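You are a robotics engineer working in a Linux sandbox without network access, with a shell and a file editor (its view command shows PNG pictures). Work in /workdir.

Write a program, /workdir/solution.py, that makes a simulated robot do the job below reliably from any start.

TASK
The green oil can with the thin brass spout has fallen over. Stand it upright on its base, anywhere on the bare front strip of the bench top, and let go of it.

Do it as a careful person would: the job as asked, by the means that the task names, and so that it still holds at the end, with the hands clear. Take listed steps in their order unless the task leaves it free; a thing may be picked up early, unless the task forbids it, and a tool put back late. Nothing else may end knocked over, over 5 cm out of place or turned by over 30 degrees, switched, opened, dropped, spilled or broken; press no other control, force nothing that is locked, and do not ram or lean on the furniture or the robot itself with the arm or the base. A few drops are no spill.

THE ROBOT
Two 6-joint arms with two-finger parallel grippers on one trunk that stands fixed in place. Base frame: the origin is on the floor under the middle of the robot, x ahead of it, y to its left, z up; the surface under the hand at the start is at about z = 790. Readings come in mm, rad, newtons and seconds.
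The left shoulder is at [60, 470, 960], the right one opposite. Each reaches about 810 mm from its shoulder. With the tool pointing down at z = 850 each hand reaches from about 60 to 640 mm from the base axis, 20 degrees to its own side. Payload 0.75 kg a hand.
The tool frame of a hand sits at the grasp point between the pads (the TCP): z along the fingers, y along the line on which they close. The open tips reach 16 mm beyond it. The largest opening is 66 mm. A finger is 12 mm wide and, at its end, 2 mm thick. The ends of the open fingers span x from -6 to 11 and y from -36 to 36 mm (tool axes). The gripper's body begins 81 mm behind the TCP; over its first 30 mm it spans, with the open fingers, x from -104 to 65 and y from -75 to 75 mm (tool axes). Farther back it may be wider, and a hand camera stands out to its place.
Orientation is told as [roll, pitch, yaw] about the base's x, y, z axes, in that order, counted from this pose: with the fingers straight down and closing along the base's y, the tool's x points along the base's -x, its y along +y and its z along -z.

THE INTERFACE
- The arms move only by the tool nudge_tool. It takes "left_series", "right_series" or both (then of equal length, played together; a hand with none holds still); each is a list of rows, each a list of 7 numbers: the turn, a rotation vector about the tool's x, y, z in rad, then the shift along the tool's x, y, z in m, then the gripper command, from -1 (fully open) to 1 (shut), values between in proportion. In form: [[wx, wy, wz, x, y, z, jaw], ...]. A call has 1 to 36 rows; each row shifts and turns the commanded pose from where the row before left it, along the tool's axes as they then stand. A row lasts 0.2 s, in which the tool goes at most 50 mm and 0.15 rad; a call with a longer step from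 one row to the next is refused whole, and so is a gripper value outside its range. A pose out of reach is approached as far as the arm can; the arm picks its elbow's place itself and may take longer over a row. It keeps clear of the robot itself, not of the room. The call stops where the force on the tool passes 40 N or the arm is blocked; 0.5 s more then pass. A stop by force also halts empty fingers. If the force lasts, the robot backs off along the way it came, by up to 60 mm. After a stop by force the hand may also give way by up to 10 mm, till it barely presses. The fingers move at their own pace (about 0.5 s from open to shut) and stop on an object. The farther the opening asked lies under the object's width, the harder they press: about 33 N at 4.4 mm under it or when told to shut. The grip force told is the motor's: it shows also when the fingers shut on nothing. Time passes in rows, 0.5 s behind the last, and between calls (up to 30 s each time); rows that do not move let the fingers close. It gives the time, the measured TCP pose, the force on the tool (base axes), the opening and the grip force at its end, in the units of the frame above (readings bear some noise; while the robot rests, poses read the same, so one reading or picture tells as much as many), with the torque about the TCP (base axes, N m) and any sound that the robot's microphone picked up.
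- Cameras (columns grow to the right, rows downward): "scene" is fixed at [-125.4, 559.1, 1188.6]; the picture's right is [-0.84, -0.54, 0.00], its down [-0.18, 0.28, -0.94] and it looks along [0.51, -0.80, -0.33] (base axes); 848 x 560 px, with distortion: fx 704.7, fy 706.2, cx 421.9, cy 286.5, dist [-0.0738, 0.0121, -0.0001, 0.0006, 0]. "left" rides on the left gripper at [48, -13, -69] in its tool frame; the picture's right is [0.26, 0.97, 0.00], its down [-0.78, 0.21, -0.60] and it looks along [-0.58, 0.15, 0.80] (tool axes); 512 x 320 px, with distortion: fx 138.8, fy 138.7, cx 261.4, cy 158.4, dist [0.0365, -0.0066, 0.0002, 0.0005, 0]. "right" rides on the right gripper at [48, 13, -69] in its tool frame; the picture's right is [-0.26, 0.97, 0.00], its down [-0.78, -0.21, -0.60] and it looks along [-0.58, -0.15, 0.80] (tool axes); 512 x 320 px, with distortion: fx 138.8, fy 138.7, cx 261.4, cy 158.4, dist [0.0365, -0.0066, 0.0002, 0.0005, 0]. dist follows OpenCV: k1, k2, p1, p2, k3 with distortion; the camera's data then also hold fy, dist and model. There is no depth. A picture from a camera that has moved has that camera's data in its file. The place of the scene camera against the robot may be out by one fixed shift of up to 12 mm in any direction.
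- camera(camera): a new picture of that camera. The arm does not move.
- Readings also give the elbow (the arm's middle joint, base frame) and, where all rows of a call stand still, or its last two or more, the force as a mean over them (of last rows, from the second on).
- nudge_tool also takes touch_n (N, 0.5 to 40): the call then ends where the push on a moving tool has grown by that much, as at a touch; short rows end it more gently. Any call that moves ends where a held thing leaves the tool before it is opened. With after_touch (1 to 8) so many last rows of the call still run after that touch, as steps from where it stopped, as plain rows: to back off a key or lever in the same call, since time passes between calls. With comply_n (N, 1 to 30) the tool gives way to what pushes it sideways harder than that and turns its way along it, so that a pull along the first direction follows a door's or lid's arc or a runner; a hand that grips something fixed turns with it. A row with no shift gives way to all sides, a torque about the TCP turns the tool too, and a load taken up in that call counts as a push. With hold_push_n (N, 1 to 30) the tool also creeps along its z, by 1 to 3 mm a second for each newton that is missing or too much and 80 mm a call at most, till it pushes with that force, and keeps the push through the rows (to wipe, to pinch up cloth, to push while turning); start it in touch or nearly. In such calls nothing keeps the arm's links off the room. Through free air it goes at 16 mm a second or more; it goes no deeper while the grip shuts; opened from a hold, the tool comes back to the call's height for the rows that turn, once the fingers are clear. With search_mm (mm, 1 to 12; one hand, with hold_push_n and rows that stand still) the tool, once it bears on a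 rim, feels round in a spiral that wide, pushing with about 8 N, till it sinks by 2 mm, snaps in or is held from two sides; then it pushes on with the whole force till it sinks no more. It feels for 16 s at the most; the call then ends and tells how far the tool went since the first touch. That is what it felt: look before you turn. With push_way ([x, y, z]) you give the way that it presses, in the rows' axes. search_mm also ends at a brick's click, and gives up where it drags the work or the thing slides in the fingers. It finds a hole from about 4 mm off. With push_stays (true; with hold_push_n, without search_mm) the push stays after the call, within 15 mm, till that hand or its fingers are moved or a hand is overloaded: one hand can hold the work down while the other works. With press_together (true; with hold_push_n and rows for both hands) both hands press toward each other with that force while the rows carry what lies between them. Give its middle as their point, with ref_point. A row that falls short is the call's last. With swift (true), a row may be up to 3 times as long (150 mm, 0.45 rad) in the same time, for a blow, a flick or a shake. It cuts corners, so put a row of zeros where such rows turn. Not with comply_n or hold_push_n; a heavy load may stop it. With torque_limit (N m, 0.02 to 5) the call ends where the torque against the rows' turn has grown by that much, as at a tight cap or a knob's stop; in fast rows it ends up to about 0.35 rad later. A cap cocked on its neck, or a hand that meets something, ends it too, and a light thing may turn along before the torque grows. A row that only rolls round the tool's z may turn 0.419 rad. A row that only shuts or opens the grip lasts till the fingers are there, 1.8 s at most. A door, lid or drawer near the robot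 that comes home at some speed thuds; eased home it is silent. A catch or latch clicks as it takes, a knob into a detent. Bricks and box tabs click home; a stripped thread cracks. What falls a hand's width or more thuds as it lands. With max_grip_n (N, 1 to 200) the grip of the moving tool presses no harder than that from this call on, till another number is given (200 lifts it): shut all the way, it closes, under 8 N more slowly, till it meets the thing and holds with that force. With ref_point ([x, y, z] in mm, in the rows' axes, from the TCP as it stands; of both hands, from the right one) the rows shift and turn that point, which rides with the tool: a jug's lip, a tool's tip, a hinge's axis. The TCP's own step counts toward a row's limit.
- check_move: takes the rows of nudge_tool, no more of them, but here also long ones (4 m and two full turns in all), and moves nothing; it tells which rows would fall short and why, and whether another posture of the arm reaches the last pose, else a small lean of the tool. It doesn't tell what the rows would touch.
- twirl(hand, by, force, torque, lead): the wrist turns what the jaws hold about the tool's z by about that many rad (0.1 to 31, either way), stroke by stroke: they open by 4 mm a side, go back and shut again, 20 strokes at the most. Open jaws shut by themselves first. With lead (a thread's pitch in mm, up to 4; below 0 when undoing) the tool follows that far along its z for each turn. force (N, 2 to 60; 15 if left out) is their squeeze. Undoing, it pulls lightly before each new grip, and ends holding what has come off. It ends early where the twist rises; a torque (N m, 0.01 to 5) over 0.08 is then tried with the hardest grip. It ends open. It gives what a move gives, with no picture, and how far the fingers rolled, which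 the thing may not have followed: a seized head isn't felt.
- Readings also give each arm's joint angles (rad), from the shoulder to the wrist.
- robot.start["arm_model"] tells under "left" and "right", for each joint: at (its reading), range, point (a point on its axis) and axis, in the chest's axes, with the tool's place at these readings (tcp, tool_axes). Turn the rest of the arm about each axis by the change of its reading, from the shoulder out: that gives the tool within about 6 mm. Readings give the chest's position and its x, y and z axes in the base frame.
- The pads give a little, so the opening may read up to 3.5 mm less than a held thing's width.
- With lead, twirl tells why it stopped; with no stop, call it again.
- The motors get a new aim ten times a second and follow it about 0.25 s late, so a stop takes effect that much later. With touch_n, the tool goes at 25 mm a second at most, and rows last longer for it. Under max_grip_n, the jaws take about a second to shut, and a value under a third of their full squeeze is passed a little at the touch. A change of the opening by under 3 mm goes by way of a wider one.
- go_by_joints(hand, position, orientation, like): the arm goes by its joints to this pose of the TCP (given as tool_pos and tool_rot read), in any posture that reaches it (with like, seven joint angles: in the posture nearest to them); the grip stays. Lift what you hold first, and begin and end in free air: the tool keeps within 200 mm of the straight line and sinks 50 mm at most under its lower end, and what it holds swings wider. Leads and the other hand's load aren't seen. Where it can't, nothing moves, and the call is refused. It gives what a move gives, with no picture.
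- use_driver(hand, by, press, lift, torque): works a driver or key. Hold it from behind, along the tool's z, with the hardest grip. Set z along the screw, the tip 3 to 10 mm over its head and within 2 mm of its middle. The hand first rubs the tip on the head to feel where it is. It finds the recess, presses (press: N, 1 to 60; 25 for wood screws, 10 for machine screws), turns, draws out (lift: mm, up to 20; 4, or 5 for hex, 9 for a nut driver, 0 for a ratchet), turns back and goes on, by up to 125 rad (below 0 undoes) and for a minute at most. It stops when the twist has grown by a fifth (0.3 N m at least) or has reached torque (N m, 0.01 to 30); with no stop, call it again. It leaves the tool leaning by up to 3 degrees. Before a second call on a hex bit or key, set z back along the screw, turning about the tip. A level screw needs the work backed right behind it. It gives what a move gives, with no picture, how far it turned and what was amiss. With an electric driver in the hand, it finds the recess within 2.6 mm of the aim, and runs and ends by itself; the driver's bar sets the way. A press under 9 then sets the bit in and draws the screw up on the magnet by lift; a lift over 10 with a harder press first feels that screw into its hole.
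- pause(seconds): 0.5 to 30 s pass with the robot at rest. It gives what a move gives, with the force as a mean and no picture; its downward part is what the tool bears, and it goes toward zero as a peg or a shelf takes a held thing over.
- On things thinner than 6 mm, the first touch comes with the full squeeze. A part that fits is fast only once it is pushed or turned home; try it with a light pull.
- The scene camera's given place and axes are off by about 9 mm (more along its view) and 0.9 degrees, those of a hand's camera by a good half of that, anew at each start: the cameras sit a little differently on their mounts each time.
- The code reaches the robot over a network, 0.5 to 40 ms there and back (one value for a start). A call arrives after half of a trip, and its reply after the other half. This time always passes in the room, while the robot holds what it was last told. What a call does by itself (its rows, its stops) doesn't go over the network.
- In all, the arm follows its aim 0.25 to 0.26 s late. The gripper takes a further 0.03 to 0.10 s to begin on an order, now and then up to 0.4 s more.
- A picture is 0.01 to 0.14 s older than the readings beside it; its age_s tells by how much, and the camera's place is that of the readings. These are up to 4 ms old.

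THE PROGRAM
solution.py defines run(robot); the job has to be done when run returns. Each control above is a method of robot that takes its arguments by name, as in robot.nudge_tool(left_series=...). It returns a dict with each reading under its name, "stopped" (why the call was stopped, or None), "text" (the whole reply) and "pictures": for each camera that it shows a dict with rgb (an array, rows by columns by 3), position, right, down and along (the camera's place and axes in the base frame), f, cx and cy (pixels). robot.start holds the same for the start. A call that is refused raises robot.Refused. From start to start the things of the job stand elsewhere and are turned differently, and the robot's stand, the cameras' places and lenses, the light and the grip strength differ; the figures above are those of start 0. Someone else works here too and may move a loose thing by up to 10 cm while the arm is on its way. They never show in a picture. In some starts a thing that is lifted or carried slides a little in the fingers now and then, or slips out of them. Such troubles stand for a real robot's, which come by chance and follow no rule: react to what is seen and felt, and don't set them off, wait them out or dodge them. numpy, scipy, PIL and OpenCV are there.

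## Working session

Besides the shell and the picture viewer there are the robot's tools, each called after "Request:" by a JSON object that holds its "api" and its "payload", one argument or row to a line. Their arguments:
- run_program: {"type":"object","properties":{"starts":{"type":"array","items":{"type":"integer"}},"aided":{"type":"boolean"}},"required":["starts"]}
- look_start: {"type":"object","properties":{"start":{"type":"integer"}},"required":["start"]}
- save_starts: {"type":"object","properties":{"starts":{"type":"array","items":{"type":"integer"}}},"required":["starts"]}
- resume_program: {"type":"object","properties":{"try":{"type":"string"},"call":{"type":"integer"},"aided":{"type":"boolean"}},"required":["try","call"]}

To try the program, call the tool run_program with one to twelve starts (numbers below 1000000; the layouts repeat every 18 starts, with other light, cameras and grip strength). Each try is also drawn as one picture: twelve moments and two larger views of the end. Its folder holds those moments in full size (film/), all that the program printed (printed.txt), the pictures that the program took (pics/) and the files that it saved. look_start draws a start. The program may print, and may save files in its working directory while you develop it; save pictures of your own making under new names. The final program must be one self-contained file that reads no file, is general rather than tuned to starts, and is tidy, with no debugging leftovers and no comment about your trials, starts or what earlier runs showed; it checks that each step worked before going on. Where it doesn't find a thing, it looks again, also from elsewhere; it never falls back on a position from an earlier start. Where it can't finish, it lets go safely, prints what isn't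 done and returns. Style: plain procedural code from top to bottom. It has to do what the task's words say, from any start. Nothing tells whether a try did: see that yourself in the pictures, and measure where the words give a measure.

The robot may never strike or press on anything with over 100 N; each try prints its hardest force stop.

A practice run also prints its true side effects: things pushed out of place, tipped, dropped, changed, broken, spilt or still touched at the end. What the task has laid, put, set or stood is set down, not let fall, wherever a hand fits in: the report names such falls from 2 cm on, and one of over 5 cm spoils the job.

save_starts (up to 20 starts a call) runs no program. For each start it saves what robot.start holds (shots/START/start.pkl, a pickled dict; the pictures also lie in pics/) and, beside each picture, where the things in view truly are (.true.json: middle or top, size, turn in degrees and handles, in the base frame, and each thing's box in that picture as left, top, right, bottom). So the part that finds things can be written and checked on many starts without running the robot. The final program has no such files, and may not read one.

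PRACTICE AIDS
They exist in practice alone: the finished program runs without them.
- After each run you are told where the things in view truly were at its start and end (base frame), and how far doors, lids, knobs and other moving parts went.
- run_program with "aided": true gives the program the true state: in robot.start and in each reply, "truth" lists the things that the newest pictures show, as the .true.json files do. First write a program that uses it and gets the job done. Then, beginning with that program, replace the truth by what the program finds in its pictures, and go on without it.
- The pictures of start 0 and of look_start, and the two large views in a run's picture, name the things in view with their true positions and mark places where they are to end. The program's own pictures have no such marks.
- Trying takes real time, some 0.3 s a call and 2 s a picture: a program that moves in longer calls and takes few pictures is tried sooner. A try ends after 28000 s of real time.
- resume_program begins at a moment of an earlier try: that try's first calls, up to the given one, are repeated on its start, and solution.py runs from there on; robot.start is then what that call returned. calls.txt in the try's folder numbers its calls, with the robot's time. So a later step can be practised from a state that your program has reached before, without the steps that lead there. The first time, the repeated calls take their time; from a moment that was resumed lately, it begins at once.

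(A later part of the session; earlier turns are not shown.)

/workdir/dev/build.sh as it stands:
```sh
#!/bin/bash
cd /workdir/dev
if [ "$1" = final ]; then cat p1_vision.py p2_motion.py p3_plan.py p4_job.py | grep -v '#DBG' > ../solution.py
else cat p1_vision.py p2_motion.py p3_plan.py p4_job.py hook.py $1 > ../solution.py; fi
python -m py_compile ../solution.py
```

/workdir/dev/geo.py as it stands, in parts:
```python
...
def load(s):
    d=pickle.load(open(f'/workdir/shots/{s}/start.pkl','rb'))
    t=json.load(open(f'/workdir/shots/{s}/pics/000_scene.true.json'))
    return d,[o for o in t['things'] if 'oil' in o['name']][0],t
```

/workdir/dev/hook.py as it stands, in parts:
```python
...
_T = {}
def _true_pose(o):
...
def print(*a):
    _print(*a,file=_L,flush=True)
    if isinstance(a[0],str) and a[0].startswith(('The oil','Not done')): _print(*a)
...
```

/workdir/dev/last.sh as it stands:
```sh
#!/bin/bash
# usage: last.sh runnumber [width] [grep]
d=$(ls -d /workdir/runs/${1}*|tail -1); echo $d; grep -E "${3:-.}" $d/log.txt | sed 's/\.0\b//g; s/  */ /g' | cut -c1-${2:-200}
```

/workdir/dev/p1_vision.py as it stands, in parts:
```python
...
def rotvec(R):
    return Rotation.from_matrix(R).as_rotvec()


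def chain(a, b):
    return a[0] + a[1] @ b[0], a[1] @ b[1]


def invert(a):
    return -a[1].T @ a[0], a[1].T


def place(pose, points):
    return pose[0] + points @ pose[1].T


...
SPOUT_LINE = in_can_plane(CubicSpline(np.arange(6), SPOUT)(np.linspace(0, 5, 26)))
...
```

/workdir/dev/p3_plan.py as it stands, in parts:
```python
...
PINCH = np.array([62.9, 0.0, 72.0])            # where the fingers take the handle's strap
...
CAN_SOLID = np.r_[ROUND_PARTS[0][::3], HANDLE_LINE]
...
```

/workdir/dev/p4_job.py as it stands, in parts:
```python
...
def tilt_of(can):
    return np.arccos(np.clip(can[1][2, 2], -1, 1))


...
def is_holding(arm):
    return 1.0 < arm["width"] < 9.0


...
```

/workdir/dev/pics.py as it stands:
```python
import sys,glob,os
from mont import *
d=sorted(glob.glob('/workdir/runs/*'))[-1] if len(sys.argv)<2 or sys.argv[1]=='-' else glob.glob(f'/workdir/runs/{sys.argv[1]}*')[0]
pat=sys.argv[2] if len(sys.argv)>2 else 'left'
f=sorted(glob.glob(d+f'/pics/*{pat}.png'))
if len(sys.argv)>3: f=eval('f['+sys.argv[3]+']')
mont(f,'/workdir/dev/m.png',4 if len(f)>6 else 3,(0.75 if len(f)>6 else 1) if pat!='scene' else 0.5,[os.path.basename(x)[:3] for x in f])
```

Request:
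{"api": "run_program", "payload": {
  "starts": [7,1,2,3,4,5],
  "aided": true
}}

```text
start 7: the program ran to its end; ended at 78 s after 48 calls; force stops 0; side effects: none; picture: runs/012_start7/film.png
truly, at the start (base frame, mm): oil can middle [339.0, 176.0, 799.0], turned -86.0 degrees; assembly bench front strip top [410.0, -130.0, 790.0], turned -90.0 degrees; marker pen middle [410.0, -50.0, 799.0], turned -89.0 degrees; cap feed button middle [590.0, -195.0, 840.0], slid to -0.0 (shut 0.0, open 4.0); spring feed button middle [590.0, -247.0, 840.0], slid to -0.0 (shut 0.0, open 4.0); test button middle [590.0, -299.0, 840.0], slid to -0.0 (shut 0.0, open 4.0); belt switch middle [653.0, -195.0, 849.0], turned to 0.0 degrees (shut -50.0, open 50.0); air valve middle [653.0, -259.0, 849.0], turned to 90.0 degrees (shut 0.0, open 90.0); main switch middle [653.0, -323.0, 849.0], turned to 90.0 degrees (shut 0.0, open 90.0)
truly, at the end (base frame, mm): oil can middle [390.0, 128.0, 883.0], turned 21.0 degrees; assembly bench front strip top [410.0, -130.0, 790.0], turned -90.0 degrees; marker pen middle [410.0, -50.0, 799.0], turned -89.0 degrees; fallen cylinder cap middle [717.0, 238.0, 795.0], turned -70.0 degrees; cap feed button middle [590.0, -195.0, 840.0], slid to -0.0 (shut 0.0, open 4.0); spring feed button middle [590.0, -247.0, 840.0], slid to -0.0 (shut 0.0, open 4.0); wide-bore cylinder body middle [823.0, 305.0, 829.0], turned -75.0 degrees; air valve middle [653.0, -259.0, 849.0], turned to 90.0 degrees (shut 0.0, open 90.0); spring shuttle middle [855.0, 86.0, 810.0], slid to 0.0 (shut 0.0, open 69.0)
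truly, parts that move: cap feed button slides from 0 (shut) to 4 (open) mm: -0 at the start, -0 to -0 on the way, -0 at the end; spring feed button slides from 0 (shut) to 4 (open) mm: -0 at the start, -0 to -0 on the way, -0 at the end; test button slides from 0 (shut) to 4 (open) mm: -0 at the start, -0 to -0 on the way, -0 at the end; belt switch turns from -50 (shut) to 50 (open) degrees: 0 at the start, 0 to 0 on the way, 0 at the end; air valve turns from 0 (shut) to 90 (open) degrees: 90 at the start, 90 to 90 on the way, 90 at the end; main switch turns from 0 (shut) to 90 (open) degrees: 90 at the start, 90 to 90 on the way, 90 at the end; reset button slides from 0 (shut) to 4 (open) mm: -0 at the start, -0 to -0 on the way, -0 at the end; emergency stop slides from 0 (shut) to 8 (open) mm: 0 at the start, 0 to 0 on the way, 0 at the end
The oil can stands on the front strip.

start 1: the program ran to its end; ended at 57 s after 38 calls; force stops 0; side effects: none; picture: runs/012_start1/film.png
truly, at the start (base frame, mm): oil can middle [292.0, 140.0, 832.0], turned -82.0 degrees; assembly bench front strip top [360.0, -130.0, 790.0], turned -90.0 degrees; marker pen middle [360.0, -34.0, 799.0], turned -90.0 degrees; cap feed button middle [540.0, -195.0, 840.0], slid to -0.0 (shut 0.0, open 4.0); spring feed button middle [540.0, -247.0, 840.0], slid to -0.0 (shut 0.0, open 4.0); fallen cylinder cap middle [667.0, 238.0, 795.0], turned -70.0 degrees; test button middle [540.0, -299.0, 840.0], slid to -0.0 (shut 0.0, open 4.0); belt switch middle [603.0, -195.0, 849.0], turned to 0.0 degrees (shut -50.0, open 50.0); reset button middle [540.0, -351.0, 840.0], slid to -0.0 (shut 0.0, open 4.0); air valve middle [603.0, -259.0, 849.0],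 turned to 90.0 degrees (shut 0.0, open 90.0)
truly, at the end (base frame, mm): oil can middle [320.0, 124.0, 883.0], turned 13.0 degrees; assembly bench front strip top [360.0, -130.0, 790.0], turned -90.0 degrees; marker pen middle [360.0, -34.0, 799.0], turned -90.0 degrees; fallen cylinder cap middle [667.0, 238.0, 795.0], turned -70.0 degrees; cap feed button middle [540.0, -195.0, 840.0], slid to -0.0 (shut 0.0, open 4.0); spring feed button middle [540.0, -247.0, 840.0], slid to -0.0 (shut 0.0, open 4.0); belt switch middle [603.0, -195.0, 849.0], turned to 0.0 degrees (shut -50.0, open 50.0); wide-bore cylinder body middle [773.0, 305.0, 829.0], turned -75.0 degrees; test button middle [540.0, -299.0, 840.0], slid to -0.0 (shut 0.0, open 4.0); air valve middle [603.0, -259.0, 849.0], turned to 90.0 degrees (shut 0.0, open 90.0); reset button middle [540.0, -351.0, 840.0], slid to -0.0 (shut 0.0, open 4.0); spring shuttle middle [805.0, 86.0, 810.0], slid to 0.0 (shut 0.0, open 69.0)
truly, parts that move: cap feed button slides from 0 (shut) to 4 (open) mm: -0 at the start, -0 to -0 on the way, -0 at the end; spring feed button slides from 0 (shut) to 4 (open) mm: -0 at the start, -0 to -0 on the way, -0 at the end; test button slides from 0 (shut) to 4 (open) mm: -0 at the start, -0 to -0 on the way, -0 at the end; belt switch turns from -50 (shut) to 50 (open) degrees: 0 at the start, 0 to 0 on the way, 0 at the end; reset button slides from 0 (shut) to 4 (open) mm: -0 at the start, -0 to -0 on the way, -0 at the end; air valve turns from 0 (shut) to 90 (open) degrees: 90 at the start, 90 to 90 on the way, 90 at the end; main switch turns from 0 (shut) to 90 (open) degrees: 90 at the start, 90 to 90 on the way, 90 at the end; emergency stop slides from 0 (shut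) to 8 (open) mm: 0 at the start, 0 to 0 on the way, 0 at the end
The oil can stands on the front strip.

start 2: the program ran to its end; ended at 52 s after 34 calls; force stops 0; side effects: none; picture: runs/012_start2/film.png
truly, at the start (base frame, mm): oil can middle [292.0, 140.0, 832.0], turned -82.0 degrees; assembly bench front strip top [360.0, -130.0, 790.0], turned -90.0 degrees; marker pen middle [360.0, -217.0, 799.0], turned -90.0 degrees; cap feed button middle [540.0, -195.0, 840.0], slid to -0.0 (shut 0.0, open 4.0); spring feed button middle [540.0, -247.0, 840.0], slid to -0.0 (shut 0.0, open 4.0); test button middle [540.0, -299.0, 840.0], slid to -0.0 (shut 0.0, open 4.0); belt switch middle [603.0, -195.0, 849.0], turned to 0.0 degrees (shut -50.0, open 50.0); reset button middle [540.0, -351.0, 840.0], slid to -0.0 (shut 0.0, open 4.0); fallen cylinder cap middle [667.0, 238.0, 795.0], turned -70.0 degrees; air valve middle [603.0, -259.0, 849.0], turned to 90.0 degrees (shut 0.0, open 90.0); main switch middle [603.0, -323.0, 849.0], turned to 90.0 degrees (shut 0.0, open 90.0); emergency stop middle [598.0, -403.0, 862.0], slid to 0.0 (shut 0.0, open 8.0)
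truly, at the end (base frame, mm): oil can middle [323.0, 125.0, 883.0], turned 11.0 degrees; assembly bench front strip top [360.0, -130.0, 790.0], turned -90.0 degrees; marker pen middle [360.0, -217.0, 799.0], turned -90.0 degrees; fallen cylinder cap middle [667.0, 238.0, 795.0], turned -70.0 degrees; cap feed button middle [540.0, -195.0, 840.0], slid to -0.0 (shut 0.0, open 4.0); spring feed button middle [540.0, -247.0, 840.0], slid to -0.0 (shut 0.0, open 4.0); belt switch middle [603.0, -195.0, 849.0], turned to 0.0 degrees (shut -50.0, open 50.0); test button middle [540.0, -299.0, 840.0], slid to -0.0 (shut 0.0, open 4.0); wide-bore cylinder body middle [773.0, 305.0, 829.0], turned -75.0 degrees; air valve middle [603.0, -259.0, 849.0], turned to 90.0 degrees (shut 0.0, open 90.0); reset button middle [540.0, -351.0, 840.0], slid to -0.0 (shut 0.0, open 4.0); spring shuttle middle [805.0, 86.0, 810.0], slid to 0.0 (shut 0.0, open 69.0); main switch middle [603.0, -323.0, 849.0], turned to 90.0 degrees (shut 0.0, open 90.0)
truly, parts that move: cap feed button slides from 0 (shut) to 4 (open) mm: -0 at the start, -0 to -0 on the way, -0 at the end; spring feed button slides from 0 (shut) to 4 (open) mm: -0 at the start, -0 to -0 on the way, -0 at the end; test button slides from 0 (shut) to 4 (open) mm: -0 at the start, -0 to -0 on the way, -0 at the end; belt switch turns from -50 (shut) to 50 (open) degrees: 0 at the start, 0 to 0 on the way, 0 at the end; reset button slides from 0 (shut) to 4 (open) mm: -0 at the start, -0 to -0 on the way, -0 at the end; air valve turns from 0 (shut) to 90 (open) degrees: 90 at the start, 90 to 90 on the way, 90 at the end; main switch turns from 0 (shut) to 90 (open) degrees: 90 at the start, 90 to 90 on the way, 90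 at the end; emergency stop slides from 0 (shut) to 8 (open) mm: 0 at the start, 0 to 0 on the way, 0 at the end
The oil can stands on the front strip.

start 3: the program ran to its end; ended at 63 s after 39 calls; force stops 0; side effects: none; picture: runs/012_start3/film.png
truly, at the start (base frame, mm): oil can middle [292.0, 90.0, 832.0], turned -82.0 degrees; assembly bench front strip top [360.0, -180.0, 790.0], turned -90.0 degrees; cap feed button middle [540.0, -245.0, 840.0], slid to -0.0 (shut 0.0, open 4.0); spring feed button middle [540.0, -297.0, 840.0], slid to -0.0 (shut 0.0, open 4.0); test button middle [540.0, -349.0, 840.0], slid to -0.0 (shut 0.0, open 4.0); marker pen middle [282.0, -182.0, 799.0], turned -90.0 degrees; reset button middle [540.0, -401.0, 840.0], slid to -0.0 (shut 0.0, open 4.0); belt switch middle [603.0, -245.0, 849.0], turned to 0.0 degrees (shut -50.0, open 50.0); air valve middle [603.0, -309.0, 849.0], turned to 90.0 degrees (shut 0.0, open 90.0); main switch middle [603.0, -373.0, 849.0], turned to 90.0 degrees (shut 0.0, open 90.0); emergency stop middle [598.0, -453.0, 862.0], slid to 0.0 (shut 0.0, open 8.0); tester guard lid middle [724.0, -370.0, 849.0], turned to -0.0 degrees (shut 0.0, open 100.0); wide-bore cylinder body middle [547.0, -552.0, 806.0], turned -90.0 degrees; fallen cylinder cap middle [666.0, 188.0, 795.0], turned -70.0 degrees; wide-bore cylinder body middle [603.0, -551.0, 806.0], turned 51.0 degrees
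truly, at the end (base frame, mm): oil can middle [365.0, 88.0, 883.0], turned -152.0 degrees; assembly bench front strip top [360.0, -180.0, 790.0], turned -90.0 degrees; marker pen middle [282.0, -182.0, 799.0], turned -90.0 degrees; spring feed button middle [540.0, -297.0, 840.0], slid to -0.0 (shut 0.0, open 4.0); belt switch middle [603.0, -245.0, 849.0], turned to 0.0 degrees (shut -50.0, open 50.0); air valve middle [603.0, -309.0, 849.0], turned to 90.0 degrees (shut 0.0, open 90.0); fallen cylinder cap middle [666.0, 188.0, 795.0], turned -70.0 degrees
truly, parts that move: cap feed button slides from 0 (shut) to 4 (open) mm: -0 at the start, -0 to -0 on the way, -0 at the end; spring feed button slides from 0 (shut) to 4 (open) mm: -0 at the start, -0 to -0 on the way, -0 at the end; test button slides from 0 (shut) to 4 (open) mm: -0 at the start, -0 to -0 on the way, -0 at the end; reset button slides from 0 (shut) to 4 (open) mm: -0 at the start, -0 to -0 on the way, -0 at the end; belt switch turns from -50 (shut) to 50 (open) degrees: 0 at the start, 0 to 0 on the way, 0 at the end; air valve turns from 0 (shut) to 90 (open) degrees: 90 at the start, 90 to 90 on the way, 90 at the end; main switch turns from 0 (shut) to 90 (open) degrees: 90 at the start, 90 to 90 on the way, 90 at the end; emergency stop slides from 0 (shut) to 8 (open) mm: 0 at the start, 0 to 0 on the way, 0 at the end
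The oil can stands on the front strip.

start 4: the program ran to its end; ended at 60 s after 39 calls; force stops 0; side effects: none; picture: runs/012_start4/film.png
truly, at the start (base frame, mm): oil can middle [342.0, 140.0, 832.0], turned -82.0 degrees; assembly bench front strip top [410.0, -130.0, 790.0], turned -90.0 degrees; marker pen middle [410.0, -91.0, 799.0], turned -90.0 degrees; cap feed button middle [590.0, -195.0, 840.0], slid to -0.0 (shut 0.0, open 4.0); spring feed button middle [590.0, -247.0, 840.0], slid to -0.0 (shut 0.0, open 4.0); test button middle [590.0, -299.0, 840.0], slid to -0.0 (shut 0.0, open 4.0); belt switch middle [653.0, -195.0, 849.0], turned to 0.0 degrees (shut -50.0, open 50.0); reset button middle [590.0, -351.0, 840.0], slid to -0.0 (shut 0.0, open 4.0); air valve middle [653.0, -259.0, 849.0], turned to 90.0 degrees (shut 0.0, open 90.0); main switch middle [653.0, -323.0, 849.0], turned to 90.0 degrees (shut 0.0, open 90.0); emergency stop middle [648.0, -403.0, 862.0], slid to 0.0 (shut 0.0, open 8.0)
truly, at the end (base frame, mm): oil can middle [413.0, 94.0, 883.0], turned 84.0 degrees; assembly bench front strip top [410.0, -130.0, 790.0], turned -90.0 degrees; marker pen middle [410.0, -91.0, 799.0], turned -90.0 degrees; fallen cylinder cap middle [716.0, 238.0, 795.0], turned -70.0 degrees; cap feed button middle [590.0, -195.0, 840.0], slid to -0.0 (shut 0.0, open 4.0); spring feed button middle [590.0, -247.0, 840.0], slid to -0.0 (shut 0.0, open 4.0); test button middle [590.0, -299.0, 840.0], slid to -0.0 (shut 0.0, open 4.0); belt switch middle [653.0, -195.0, 849.0], turned to 0.0 degrees (shut -50.0, open 50.0); reset button middle [590.0, -351.0, 840.0], slid to -0.0 (shut 0.0, open 4.0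)
truly, parts that move: cap feed button slides from 0 (shut) to 4 (open) mm: -0 at the start, -0 to -0 on the way, -0 at the end; spring feed button slides from 0 (shut) to 4 (open) mm: -0 at the start, -0 to -0 on the way, -0 at the end; test button slides from 0 (shut) to 4 (open) mm: -0 at the start, -0 to -0 on the way, -0 at the end; belt switch turns from -50 (shut) to 50 (open) degrees: 0 at the start, 0 to 0 on the way, 0 at the end; reset button slides from 0 (shut) to 4 (open) mm: -0 at the start, -0 to -0 on the way, -0 at the end; air valve turns from 0 (shut) to 90 (open) degrees: 90 at the start, 90 to 90 on the way, 90 at the end; main switch turns from 0 (shut) to 90 (open) degrees: 90 at the start, 90 to 90 on the way, 90 at the end; emergency stop slides from 0 (shut) to 8 (open) mm: 0 at the start, 0 to 0 on the way, 0 at the end
The oil can stands on the front strip.

start 5: the program ran to its end; ended at 5 s after 3 calls; force stops 0; side effects: none; picture: runs/012_start5/film.png
truly, at the start (base frame, mm): oil can middle [342.0, 90.0, 832.0], turned -82.0 degrees; assembly bench front strip top [410.0, -180.0, 790.0], turned -90.0 degrees; marker pen middle [410.0, -358.0, 799.0], turned -90.0 degrees; cap feed button middle [590.0, -245.0, 840.0], slid to -0.0 (shut 0.0, open 4.0); spring feed button middle [590.0, -297.0, 840.0], slid to -0.0 (shut 0.0, open 4.0); test button middle [590.0, -349.0, 840.0], slid to -0.0 (shut 0.0, open 4.0); belt switch middle [653.0, -245.0, 849.0], turned to 0.0 degrees (shut -50.0, open 50.0); fallen cylinder cap middle [717.0, 188.0, 795.0], turned -70.0 degrees; reset button middle [590.0, -401.0, 840.0], slid to -0.0 (shut 0.0, open 4.0); air valve middle [653.0, -309.0, 849.0],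 turned to 90.0 degrees (shut 0.0, open 90.0)
truly, at the end (base frame, mm): oil can middle [342.0, 90.0, 832.0], turned -82.0 degrees; assembly bench front strip top [410.0, -180.0, 790.0], turned -90.0 degrees; marker pen middle [410.0, -358.0, 799.0], turned -90.0 degrees; test button middle [590.0, -349.0, 840.0], slid to -0.0 (shut 0.0, open 4.0); spring feed button middle [590.0, -297.0, 840.0], slid to -0.0 (shut 0.0, open 4.0); reset button middle [590.0, -401.0, 840.0], slid to -0.0 (shut 0.0, open 4.0); cap feed button middle [590.0, -245.0, 840.0], slid to -0.0 (shut 0.0, open 4.0); air valve middle [653.0, -309.0, 849.0], turned to 90.0 degrees (shut 0.0, open 90.0); main switch middle [653.0, -373.0, 849.0], turned to 90.0 degrees (shut 0.0, open 90.0); emergency stop middle [648.0, -453.0, 862.0], slid to 0.0 (shut 0.0, open 8.0); belt switch middle [653.0, -245.0, 849.0], turned to 0.0 degrees (shut -50.0, open 50.0)
truly, parts that move: cap feed button slides from 0 (shut) to 4 (open) mm: -0 at the start, -0 to -0 on the way, -0 at the end; spring feed button slides from 0 (shut) to 4 (open) mm: -0 at the start, -0 to -0 on the way, -0 at the end; test button slides from 0 (shut) to 4 (open) mm: -0 at the start, -0 to -0 on the way, -0 at the end; belt switch turns from -50 (shut) to 50 (open) degrees: 0 at the start, 0 to 0 on the way, 0 at the end; reset button slides from 0 (shut) to 4 (open) mm: -0 at the start, -0 to -0 on the way, -0 at the end; air valve turns from 0 (shut) to 90 (open) degrees: 90 at the start, 90 to 90 on the way, 90 at the end; main switch turns from 0 (shut) to 90 (open) degrees: 90 at the start, 90 to 90 on the way, 90 at the end; emergency stop slides from 0 (shut) to 8 (open) mm: 0 at the start, 0 to 0 on the way, 0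 at the end
Not done: the oil can's handle is out of reach.
```

```bash
cd /workdir/dev; ./last.sh 012_start5 200; for s in 7 1 2 3 4; do ./last.sh 012_start$s 130 "survey|plan|swivel|held|fused|end|bench" | awk '/^plan/{p=$0;next}{if(p){print p;p=""};print}'; done; cat test_plan.py
```

```text
/workdir/runs/012_start5
 t=3.5 n=9 r p=[ 288.9 -333.6 1068.7] lag=[-0.9 -1.9 3.2] F=[11, 7.7, 7.8] w=66/0 q=[ 30. -17. 107. 0. 91. 30.] ([342, 90, 832], -82, 91, 818)
 t=5.1 n=5 l p=[ 317.1 65.7 1065.7] lag=[-3. 0.9 14.3] F=[-1.7, 3, -9.7] w=66/0.2 q=[ 58. 27. 51. 0. 103. 57.] ([342, 90, 832], -82, 91, 818)
survey q=0.92 mid=[401.4 63.1 813.4] tilt=95 err=[ 4.5 10.8 -45.1] [29.3 -0.8 -3.3]
bench ((array([283.7, 73.7]), array([ 1. , -0.1])), array([411.3, 87.6]))
Not done: the oil can's handle is out of reach.
/workdir/runs/012_start7
survey q=0.89 mid=[392.5 190.8 815.2] tilt=97 err=[ -1. 17. -17.] [-6. -6.8 1.5]
bench ((array([278.4, 186.4]), array([1. , 0.1])), array([402.2, 192.9]))
survey q=0.96 mid=[397.5 142.8 818.9] tilt=86 err=[ 6.9 15.5 4.2] [-11.5 3.4 2.7]
bench ((array([283.4, 138.1]), array([1. , 0.1])), array([407.3, 144.6]))
plan left [1, 1, 0, 0.66, 60.53] 64 40 [ 60. 27. 105. -56. 31. 123.]
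swivel 1.5707963267948966
held q=0.89 mid=[418.2 148. 847.5] tilt=8 err=[ 3.6 0.4 -4.3] [ 2.5 4. -2.3]
held q=0.80 mid=[415.3 146.6 845.3] tilt=9 err=[-2.1 3. -4.8] [1. 1.6 1.1]
fused q=1.00 mid=[409.3 140.7 848.9] tilt=7 err=[-4.9 -7.1 -3.4] [ 0.9 3.8 -3.6]
swivel 0
held q=0.90 mid=[418.1 142.1 858.2] tilt=1 err=[ 4.7 0.2 -3.1] [ 0.9 2.6 -2.1]
held q=0.80 mid=[413.3 142.4 855.5] tilt=1 err=[-2.4 3.8 -4. ] [0.4 0.6 1. ]
fused q=1.00 mid=[408.6 136.5 858.9] tilt=1 err=[-4.9 -6.4 -1.4] [ 0.4 1.4 -3.3]
end q=0.86 mid=[421. 144.4 830.3] tilt=3 err=[ 4.5 3.7 -7.8] [ 0.6 3.2 -1.6]
/workdir/runs/012_start1
survey q=0.99 mid=[349.3 125.3 823.6] tilt=90 err=[13.3 6.3 -0.7] [-3.1 0.7 6.9]
bench ((array([236. , 111.7]), array([1. , 0.1])), array([358.9, 127.9]))
plan left [1, 1, 0, 0.73, 26.05] 58 42 [ 71. 42. 84. -47. 66. 108.]
swivel 1.5707963267948966
held q=0.90 mid=[357.6 138.4 833.3] tilt=13 err=[ -1.1 8.8 -15.2] [-4.4 -2.3 0.8]
held q=0.84 mid=[360.9 114.9 848.4] tilt=12 err=[ 3.5 -17.1 -1.9] [-1.6 -0.5 0.4]
fused q=1.00 mid=[355.7 125.3 844.6] tilt=12 err=[-2.3 -0.2 -5. ] [-3.4 -1.3 5.8]
swivel 0.2617993877991494
held q=0.88 mid=[349.4 134.2 850.9] tilt=2 err=[ -1. 3. -13.] [-2. -2.1 -2.2]
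held q=0.84 mid=[359.4 108. 860.9] tilt=2 err=[ 9.6 -22. -5.1] [ 0.5 0.4 -0.1]
fused q=1.00 mid=[349.4 122. 860.3] tilt=1 err=[-2.8 -0.7 -5.1] [-0.2 -0.3 6.6]
end q=0.91 mid=[349.7 135.1 818.6] tilt=3 err=[ -1.1 5.1 -14.4] [-2.3 -2.4 -0.3]
/workdir/runs/012_start2
survey q=0.95 mid=[340.8 113.2 821.9] tilt=86 err=[-1.4 -4.9 2.3] [-6.4 3.6 1.7]
bench ((array([226.8, 108.4]), array([1. , 0.1])), array([350.7, 114.8]))
plan left [1, 1, 0, 0.66, 23.55] 58 39 [ 71. 38. 87. -41. 59. 102.]
swivel 1.8325957145940461
held q=0.85 mid=[353.9 130.5 858.4] tilt=19 err=[-0.7 9.8 1.5] [-0. -1.3 -1.3]
held q=0.90 mid=[375.7 116.9 866.6] tilt=19 err=[20. 2.1 9.9] [-0.2 -1.7 4.1]
fused q=1.00 mid=[350.6 131.3 854.4] tilt=19 err=[-3.9 12.4 -3.3] [-0.2 -0.7 0.3]
swivel None
end q=0.84 mid=[354.2 143.1 834.9] tilt=2 err=[ 0.8 10.4 1.7] [ 1.4 -1.4 -1.3]
/workdir/runs/012_start3
survey q=0.96 mid=[353.5 77.9 822.7] tilt=90 err=[ 6.6 11.6 -2.8] [-1.9 0.9 -2.6]
bench ((array([239.5, 82.1]), array([ 1., -0.])), array([363.5, 78.8]))
plan right [1, 1, 0, 0.66, 22.28] 51 43 [ 71. 40. 87. -51. 42. 104.]
swivel -1.0471975511965976
held q=0.86 mid=[335.1 68.4 827.2] tilt=7 err=[ -3.4 3.3 -15.7] [ 1.7 -1.7 -4.5]
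held q=0.87 mid=[354.2 73.6 834. ] tilt=8 err=[19.5 3.4 -7.3] [ 0.8 -0.5 1.7]
fused q=1.00 mid=[347.8 66.9 846.5] tilt=6 err=[8.1 4.4 3.2] [ 1.9 -2.1 -7.3]
swivel 0
held q=0.85 mid=[334.9 74. 840.1] tilt=1 err=[ -4.5 4.5 -13.3] [ 1.7 -1.2 -5.1]
held q=0.87 mid=[354.1 79.8 845.9] tilt=2 err=[18.1 5.5 -6.1] [ 0.7 -0.3 0.5]
fused q=1.00 mid=[349.3 70.1 855.7] tilt=2 err=[8.7 3.5 2.9] [ 1. -1. -7.8]
end q=0.86 mid=[338.9 73.5 822.4] tilt=2 err=[ -3. 5.3 -15.2] [ 1. -2.2 -5.8]
/workdir/runs/012_start4
survey q=0.96 mid=[403.3 135. 824.2] tilt=89 err=[ 6.2 19. -2.9] [-0.3 1.7 -2.6]
bench ((array([289.3, 139.2]), array([ 1., -0.])), array([413.3, 136. ]))
plan left [1, 1, 0, 0.66, 32.82] 64 38 [ 65. 40. 86. -46. 58. 94.]
swivel -2.0943951023931953
held q=0.70 mid=[412.1 147.7 842.7] tilt=10 err=[ 6.5 16.4 0.6] [0.2 3.5 4.6]
held q=0.74 mid=[404.6 122.3 845.3] tilt=10 err=[9. 5.6 1.2] [ -1.3 2.6 -12.2]
fused q=1.00 mid=[408. 117.6 850.8] tilt=8 err=[ 7. -4.4 6.3] [-0.3 1.1 -5.8]
swivel -1.0471975511965976
held q=0.92 mid=[418.5 138.4 865.3] tilt=2 err=[ 3.8 14.3 1.7] [0.4 1.9 0.4]
held q=0.80 mid=[408.5 121.1 861.5] tilt=2 err=[-3.1 -3. -2.5] [ 0. 0.7 -2.8]
fused q=1.00 mid=[413.6 114.7 867.2] tilt=1 err=[ 6. -9.9 3.7] [ 0.5 0.7 -6.5]
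end q=0.95 mid=[422.8 148.8 826.7] tilt=1 err=[ 3. 24.4 -7.4] [0.8 0.8 3.8]
exec(open('p1_vision.py').read()+open('p2_motion.py').read()+open('p3_plan.py').read())
import geo,sys,time,types
np.set_printoptions(suppress=True,precision=1,linewidth=200)
for s in map(int,sys.argv[1:]):
    d,o,t=geo.load(s);can=geo.true_pose(o);st=[x for x in t['things'] if 'strip' in x['name']][0]
    robot=types.SimpleNamespace(start=d);arms=[make_arm(robot,h) for h in('left','right')]
    edge=np.array([st['top'][0]-125,0]),np.array([1.,0]);spot=(can[0]+35*can[1][:,2])[:2]
    t0=time.time();b=plan_pinch(arms,can,spot,edge);print(s,time.time()-t0)
```

View /workdir/runs/012_start3/film.png

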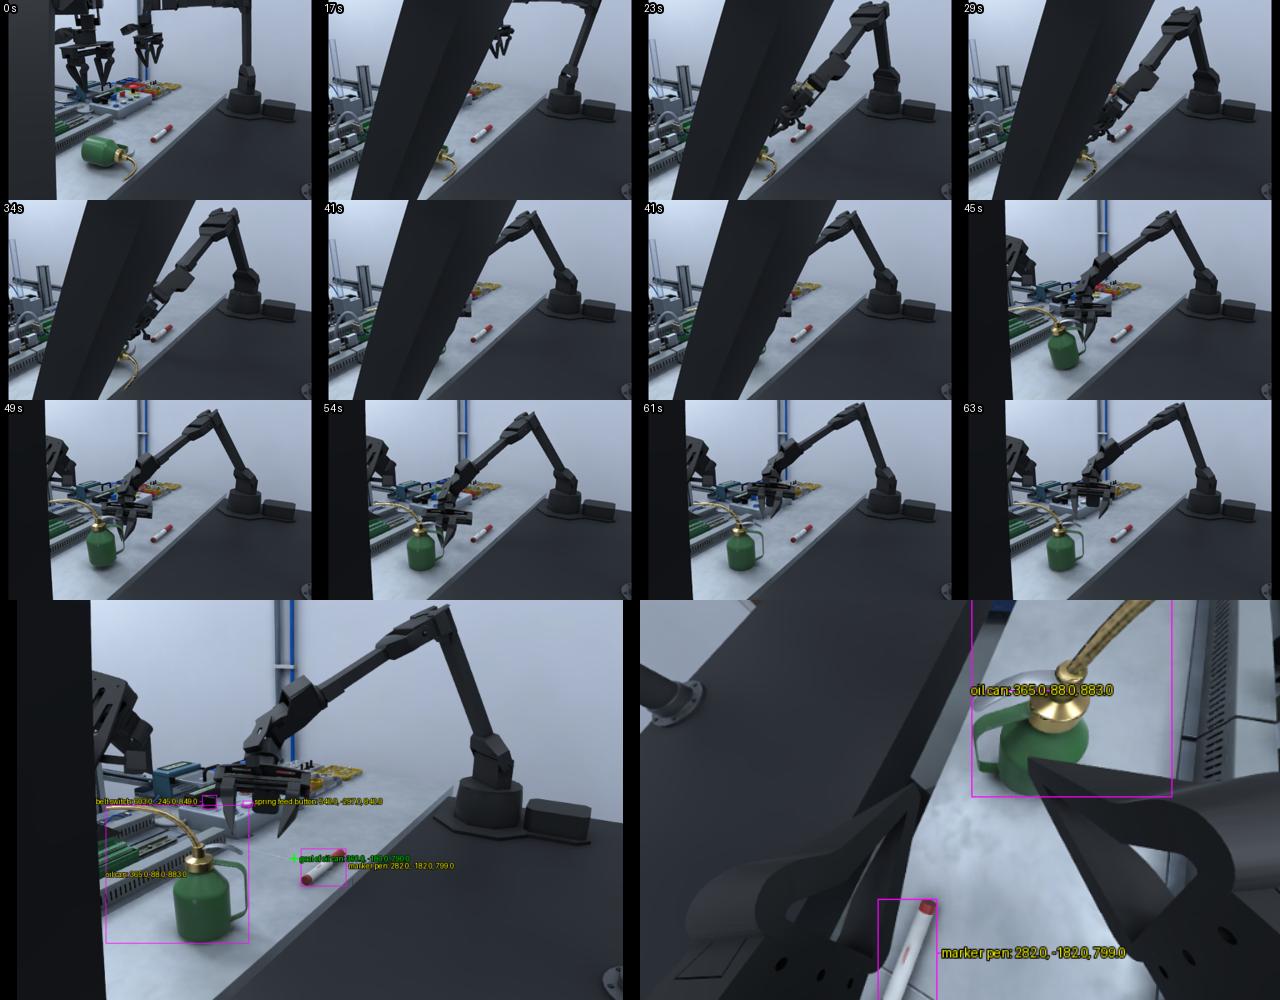

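```bash
cd /workdir/dev; ./last.sh 012_start2 175 | sed -n '/swivel 1.8/,$p' | cut -c1-175; cat geo.py | head -50; cat test_find.py; ls /workdir/runs/012_start5*/pics; python - <<'E'
import pickle
d=pickle.load(open('/workdir/shots/0/start.pkl','rb'))
import numpy as np
print(np.degrees(d['arm_model']['left']['range']).round())
E
```

```text
swivel 1.8325957145940461
 t=24.6 n=7 l p=[328.3 56. 833.9] lag=[ 1.6 -5.4 22. ] F=[1, -1.2, -12] w=3.4/22.7 q=[ 72. 39. 85. -43. 66. 100.] ([291, 145, 833], -82, 91, 834)
 t=25.9 n=4 l p=[329.2 54.6 847.4] lag=[ 1. -6. 21.2] F=[2.3, -7.1, -11.6] w=3.4/22.9 q=[ 72. 37. 85. -43. 67. 99.] ([291, 144, 845], -82, 91, 847)
 t=33 n=32 l p=[410.9 139.2 881.3] lag=[ 2.5 0.3 14. ] F=[14.8, -6.7, -11] w=3.4/22.4 q=[ 30. 19. 118. 89. 33. 60.] ([326, 95, 902], 15, 19, 876)
 t=37 n=17 r p=[ 297.1 -38.2 1030.4] lag=[-0.4 0.9 -7.2] F=[1.4, 0.7, 6] w=66.1/0.1 q=[ 57. 0. 109. 25. 25. 38.] ([326, 96, 902], 15, 19, 876)
held q=0.85 mid=[353.9 130.5 858.4] tilt=19 err=[-0.7 9.8 1.5] [-0. -1.3 -1.3]
held q=0.90 mid=[375.7 116.9 866.6] tilt=19 err=[20. 2.1 9.9] [-0.2 -1.7 4.1]
fused q=1.00 mid=[350.6 131.3 854.4] tilt=19 err=[-3.9 12.4 -3.3] [-0.2 -0.7 0.3]
swivel None
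 t=38.5 n=2 l p=[409.6 140. 877.1] lag=[ 0.4 1.4 -3.5] F=[3.6, -0.2, 2.6] w=3.4/22.9 q=[ 30. 19. 119. 90. 33. 58.] ([324, 97, 897], 14, 19, 872)
 t=39.3 n=1 l p=[410. 140.1 873.7] lag=[ 0. 1.3 -4.1] F=[3.1, -1.2, 2.3] w=3.4/22.4 q=[ 30. 20. 119. 91. 33. 57.] ([324, 97, 894], 14, 19, 868)
 t=40 n=1 l p=[410.2 140.1 869.9] lag=[-0.2 1.3 -4.3] F=[2, -0.6, 2.8] w=3.4/23.1 q=[ 30. 20. 119. 92. 33. 56.] ([325, 97, 890], 14, 19, 865)
 t=40.8 n=1 l p=[410.9 139.7 866.8] lag=[-0.9 1.7 -5.2] F=[2.3, -1.8, 3.6] w=3.4/23.2 q=[ 30. 21. 119. 93. 33. 55.] ([325, 97, 888], 14, 19, 862)
 t=41.6 n=1 l p=[411.7 140. 865.7] lag=[-1.7 1.4 -8.1] F=[1.3, 0.2, 5.7] w=3.4/22.5 q=[ 30. 21. 119. 94. 33. 54.] ([326, 98, 888], 14, 18, 861)
 t=42.3 n=1 l p=[413.2 140.3 863.8] lag=[ -3.2 1.1 -10.2] F=[0.8, 0, 7.7] w=3.4/23.4 q=[ 30. 21. 119. 95. 33. 53.] ([329, 99, 889], 14, 18, 859)
 t=43 n=1 l p=[414.6 139.9 862.4] lag=[ -4.6 1.5 -12.8] F=[-1, 1.6, 10.4] w=3.4/23 q=[ 30. 22. 119. 97. 33. 52.] ([330, 101, 889], 13, 17, 858)
 t=43.8 n=1 l p=[416. 141. 859.7] lag=[ -6. 0.4 -14.1] F=[-2.2, 2.2, 10.9] w=4.2/22.4 q=[ 30. 22. 119. 98. 33. 52.] ([331, 105, 890], 11, 15, 855)
 t=44.7 n=2 l p=[414.1 141.6 858.2] lag=[-4.1 -0.2 -5.6] F=[3.4, 0.3, 1.3] w=4.2/23.5 q=[ 30. 22. 119. 96. 33. 53.] ([329, 109, 889], 10, 12, 854)
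 t=46.5 n=3 l p=[414.9 141.4 859. ] lag=[-4.9 0. -6.4] F=[4.5, -2.2, -0.4] w=20.1/0.1 q=[ 30. 22. 119. 97. 33. 52.] ([323, 125, 883], 11, 0, 850)
 t=50.2 n=16 l p=[394.3 202.1 925.3] lag=[0.4 1.9 5.2] F=[11.5, -7, -6.9] w=20.1/0 q=[ 22. 6. 126. 80. 40. 65.] ([323, 125, 883], 11, 0, 850)
 t=52 n=3 l p=[394.2 202.1 925.3] lag=[0.5 1.9 5.2] F=[-0.3, 0.1, -0.1] w=65.7/0 q=[ 22. 6. 127. 80. 40. 65.] ([323, 125, 883], 11, 0, 850)
end q=0.84 mid=[354.2 143.1 834.9] tilt=2 err=[ 0.8 10.4 1.7] [ 1.4 -1.4 -1.3]
The oil can stands on the front strip.
import numpy as np, cv2, pickle, json
from scipy.spatial.transform import Rotation as Rot
def project(cam,P):
    d=np.atleast_2d(P)-np.array(cam['position'])
    z=np.maximum(d@np.array(cam['along']),1e-3)
    x=d@np.array(cam['right'])/z;y=d@np.array(cam['down'])/z
    k1,k2,p1,p2,k3=cam['dist'];r2=x*x+y*y
    g=1+k1*r2+k2*r2**2+k3*r2**3
    return np.c_[cam['f']*(x*g+2*p1*x*y+p2*(r2+2*x*x))+cam['cx'],cam['fy']*(y*g+p1*(r2+2*y*y)+2*p2*x*y)+cam['cy']]
def rays(cam,uv):
    K=np.array([[cam['f'],0,cam['cx']],[0,cam['fy'],cam['cy']],[0,0,1]])
    n=cv2.undistortPoints(np.array(uv,float).reshape(-1,1,2),K,np.array(cam['dist'],float)).reshape(-1,2)
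    d=n[:,:1]*np.array(cam['right'])+n[:,1:]*np.array(cam['down'])+np.array(cam['along'])
    return d/np.linalg.norm(d,axis=1,keepdims=True)
def true_pose(o):
    c=np.array(o['centre']);h=np.array(o['handles'][0]);d=h-c
    yaw=np.radians(o['yaw']);t=np.radians(o['tilt'])
    best=None
    for az in np.radians(np.arange(0,360,0.5)):
        a=np.array([np.cos(az)*np.sin(t),np.sin(az)*np.sin(t),np.cos(t)])
        x=d-(d@a)*a;r=np.linalg.norm(x);x/=r
        e=abs(d@a+33)+(abs(np.angle(np.exp(1j*(np.arctan2(x[1],x[0])-yaw))))*90*np.hypot(x[0],x[1]))
        if best is None or e<best[0]: best=(e,a,x)
    e,a,x=best
    return c-93*a+30.5*x,np.c_[x,np.cross(a,x),a]
def load(s):
    d=pickle.load(open(f'/workdir/shots/{s}/start.pkl','rb'))
    t=json.load(open(f'/workdir/shots/{s}/pics/000_scene.true.json'))
    return d,[o for o in t['things'] if 'oil' in o['name']][0],t
from p1_vision import *
import geo,kin,os,time,sys
np.set_printoptions(suppress=True,linewidth=220,precision=0)
for s in sorted(map(int,os.listdir('../shots'))):
    d,o,t=geo.load(s);T=geo.true_pose(o);line=f'{s:3d}'
    for h in('scene','left','right'):
        sh=None;t0=time.time()
        if h!='scene':
            sh,g=fit_mount(d['pictures'][h],kin.pose(d,h));line+=f' m{g:.2f}'
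        c,q=search_can(make_view(d['pictures'][h],sh))
        line+=f' {h[0]} q={q:.2f} '+(f'{str(c[0]+70*c[1][:,2]-T[0]-70*T[1][:,2]):17s} {np.degrees(apart(c,T)[1]):5.1f}' if c else ' '*23)+f' {time.time()-t0:.1f}s |'
    print(line)
000_left.json
000_left.png
000_right.json
000_right.png
000_scene.json
000_scene.png
004_left.json
004_left.png
[[-175.  175.]
 [-104.   70.]
 [   0.    0.]
 [   2.  178.]
 [-175.  175.]
 [-105.  126.]
 [-175.  175.]]
```

```bash
cd /workdir/dev; cat > exp.py <<'E'

_send2=send
def send(arm,aims):
    if not is_holding(arm) or arm['opening']>0:
        _T.pop('g',None)
        return _send2(arm,aims)
    for i in range(0,len(aims),4):
        s=_send2(arm,aims[i:i+4])
        T=_true_pose(_T['can']);g=chain(invert(arm['pose']),T)
        g0=_T.setdefault('g',g)
        print('rel',np.degrees(rotvec(g0[1].T@g[1])),place(g,PINCH)-place(g0,PINCH),'tilt',round(np.degrees(tilt_of(T))),'low',round(place(T,CAN_SOLID)[:,2].min()-790),round(place(T,SPOUT_LINE)[:,2].min()-790),'w',arm['width'],'lagz',round(arm['aim'][0][2]-arm['pose'][0][2]))
        if s: return s
E
./build.sh exp.py; python pics.py 012_start5 left; python - <<'E'
import cv2
i=cv2.imread('/workdir/runs/012_start5/pics/004_left.png');print(i.shape)
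cv2.imwrite('/workdir/dev/m.png',cv2.resize(i[10:170,150:370],None,fx=4,fy=4,interpolation=cv2.INTER_CUBIC))
E
```

```text
(320, 512, 3)
```

Request:
{"api": "run_program", "payload": {
  "starts": [2,13],
  "aided": true
}}

```text
start 2: the program ran to its end; ended at 64 s after 51 calls; force stops 0; side effects: none; picture: runs/013_start2/film.png
truly, at the start (base frame, mm): oil can middle [292.0, 140.0, 832.0], turned -82.0 degrees; assembly bench front strip top [360.0, -130.0, 790.0], turned -90.0 degrees; marker pen middle [360.0, -217.0, 799.0], turned -90.0 degrees; cap feed button middle [540.0, -195.0, 840.0], slid to -0.0 (shut 0.0, open 4.0); spring feed button middle [540.0, -247.0, 840.0], slid to -0.0 (shut 0.0, open 4.0); test button middle [540.0, -299.0, 840.0], slid to -0.0 (shut 0.0, open 4.0); belt switch middle [603.0, -195.0, 849.0], turned to 0.0 degrees (shut -50.0, open 50.0); reset button middle [540.0, -351.0, 840.0], slid to -0.0 (shut 0.0, open 4.0); fallen cylinder cap middle [667.0, 238.0, 795.0], turned -70.0 degrees; air valve middle [603.0, -259.0, 849.0], turned to 90.0 degrees (shut 0.0, open 90.0); main switch middle [603.0, -323.0, 849.0], turned to 90.0 degrees (shut 0.0, open 90.0); emergency stop middle [598.0, -403.0, 862.0], slid to 0.0 (shut 0.0, open 8.0)
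truly, at the end (base frame, mm): oil can middle [324.0, 115.0, 883.0], turned 13.0 degrees; assembly bench front strip top [360.0, -130.0, 790.0], turned -90.0 degrees; marker pen middle [360.0, -217.0, 799.0], turned -90.0 degrees; fallen cylinder cap middle [667.0, 238.0, 795.0], turned -70.0 degrees; cap feed button middle [540.0, -195.0, 840.0], slid to -0.0 (shut 0.0, open 4.0); spring feed button middle [540.0, -247.0, 840.0], slid to -0.0 (shut 0.0, open 4.0); belt switch middle [603.0, -195.0, 849.0], turned to 0.0 degrees (shut -50.0, open 50.0); test button middle [540.0, -299.0, 840.0], slid to -0.0 (shut 0.0, open 4.0); wide-bore cylinder body middle [773.0, 305.0, 829.0], turned -75.0 degrees; air valve middle [603.0, -259.0, 849.0], turned to 90.0 degrees (shut 0.0, open 90.0); reset button middle [540.0, -351.0, 840.0], slid to -0.0 (shut 0.0, open 4.0); spring shuttle middle [805.0, 86.0, 810.0], slid to 0.0 (shut 0.0, open 69.0); main switch middle [603.0, -323.0, 849.0], turned to 90.0 degrees (shut 0.0, open 90.0)
truly, parts that move: cap feed button slides from 0 (shut) to 4 (open) mm: -0 at the start, -0 to -0 on the way, -0 at the end; spring feed button slides from 0 (shut) to 4 (open) mm: -0 at the start, -0 to -0 on the way, -0 at the end; test button slides from 0 (shut) to 4 (open) mm: -0 at the start, -0 to -0 on the way, -0 at the end; belt switch turns from -50 (shut) to 50 (open) degrees: 0 at the start, 0 to 0 on the way, 0 at the end; reset button slides from 0 (shut) to 4 (open) mm: -0 at the start, -0 to -0 on the way, -0 at the end; air valve turns from 0 (shut) to 90 (open) degrees: 90 at the start, 90 to 90 on the way, 90 at the end; main switch turns from 0 (shut) to 90 (open) degrees: 90 at the start, 90 to 90 on the way, 90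 at the end; emergency stop slides from 0 (shut) to 8 (open) mm: 0 at the start, 0 to 0 on the way, 0 at the end
The oil can stands on the front strip.

start 13: the program ran to its end; ended at 66 s after 53 calls; force stops 0; side effects: none; picture: runs/013_start13/film.png
truly, at the start (base frame, mm): oil can middle [347.0, 136.0, 832.0], turned -95.0 degrees; assembly bench front strip top [410.0, -130.0, 790.0], turned -90.0 degrees; marker pen middle [429.0, -106.0, 799.0], turned -95.0 degrees; cap feed button middle [590.0, -195.0, 840.0], slid to -0.0 (shut 0.0, open 4.0); spring feed button middle [590.0, -247.0, 840.0], slid to -0.0 (shut 0.0, open 4.0); test button middle [590.0, -299.0, 840.0], slid to -0.0 (shut 0.0, open 4.0); belt switch middle [653.0, -195.0, 849.0], turned to 0.0 degrees (shut -50.0, open 50.0)
truly, at the end (base frame, mm): oil can middle [393.0, 82.0, 883.0], turned 12.0 degrees; assembly bench front strip top [410.0, -130.0, 790.0], turned -90.0 degrees; marker pen middle [429.0, -106.0, 799.0], turned -95.0 degrees; fallen cylinder cap middle [717.0, 238.0, 795.0], turned -70.0 degrees; cap feed button middle [590.0, -195.0, 840.0], slid to -0.0 (shut 0.0, open 4.0); spring feed button middle [590.0, -247.0, 840.0], slid to -0.0 (shut 0.0, open 4.0); belt switch middle [653.0, -195.0, 849.0], turned to 0.0 degrees (shut -50.0, open 50.0); wide-bore cylinder body middle [823.0, 305.0, 829.0], turned -75.0 degrees; spring shuttle middle [855.0, 86.0, 810.0], slid to 0.0 (shut 0.0, open 69.0)
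truly, parts that move: cap feed button slides from 0 (shut) to 4 (open) mm: -0 at the start, -0 to -0 on the way, -0 at the end; spring feed button slides from 0 (shut) to 4 (open) mm: -0 at the start, -0 to -0 on the way, -0 at the end; test button slides from 0 (shut) to 4 (open) mm: -0 at the start, -0 to -0 on the way, -0 at the end; belt switch turns from -50 (shut) to 50 (open) degrees: 0 at the start, 0 to 0 on the way, 0 at the end; reset button slides from 0 (shut) to 4 (open) mm: -0 at the start, -0 to -0 on the way, -0 at the end; air valve turns from 0 (shut) to 90 (open) degrees: 90 at the start, 90 to 90 on the way, 90 at the end; main switch turns from 0 (shut) to 90 (open) degrees: 90 at the start, 90 to 90 on the way, 90 at the end; emergency stop slides from 0 (shut) to 8 (open) mm: 0 at the start, 0 to 0 on the way, 0 at the end
The oil can stands on the front strip.
```

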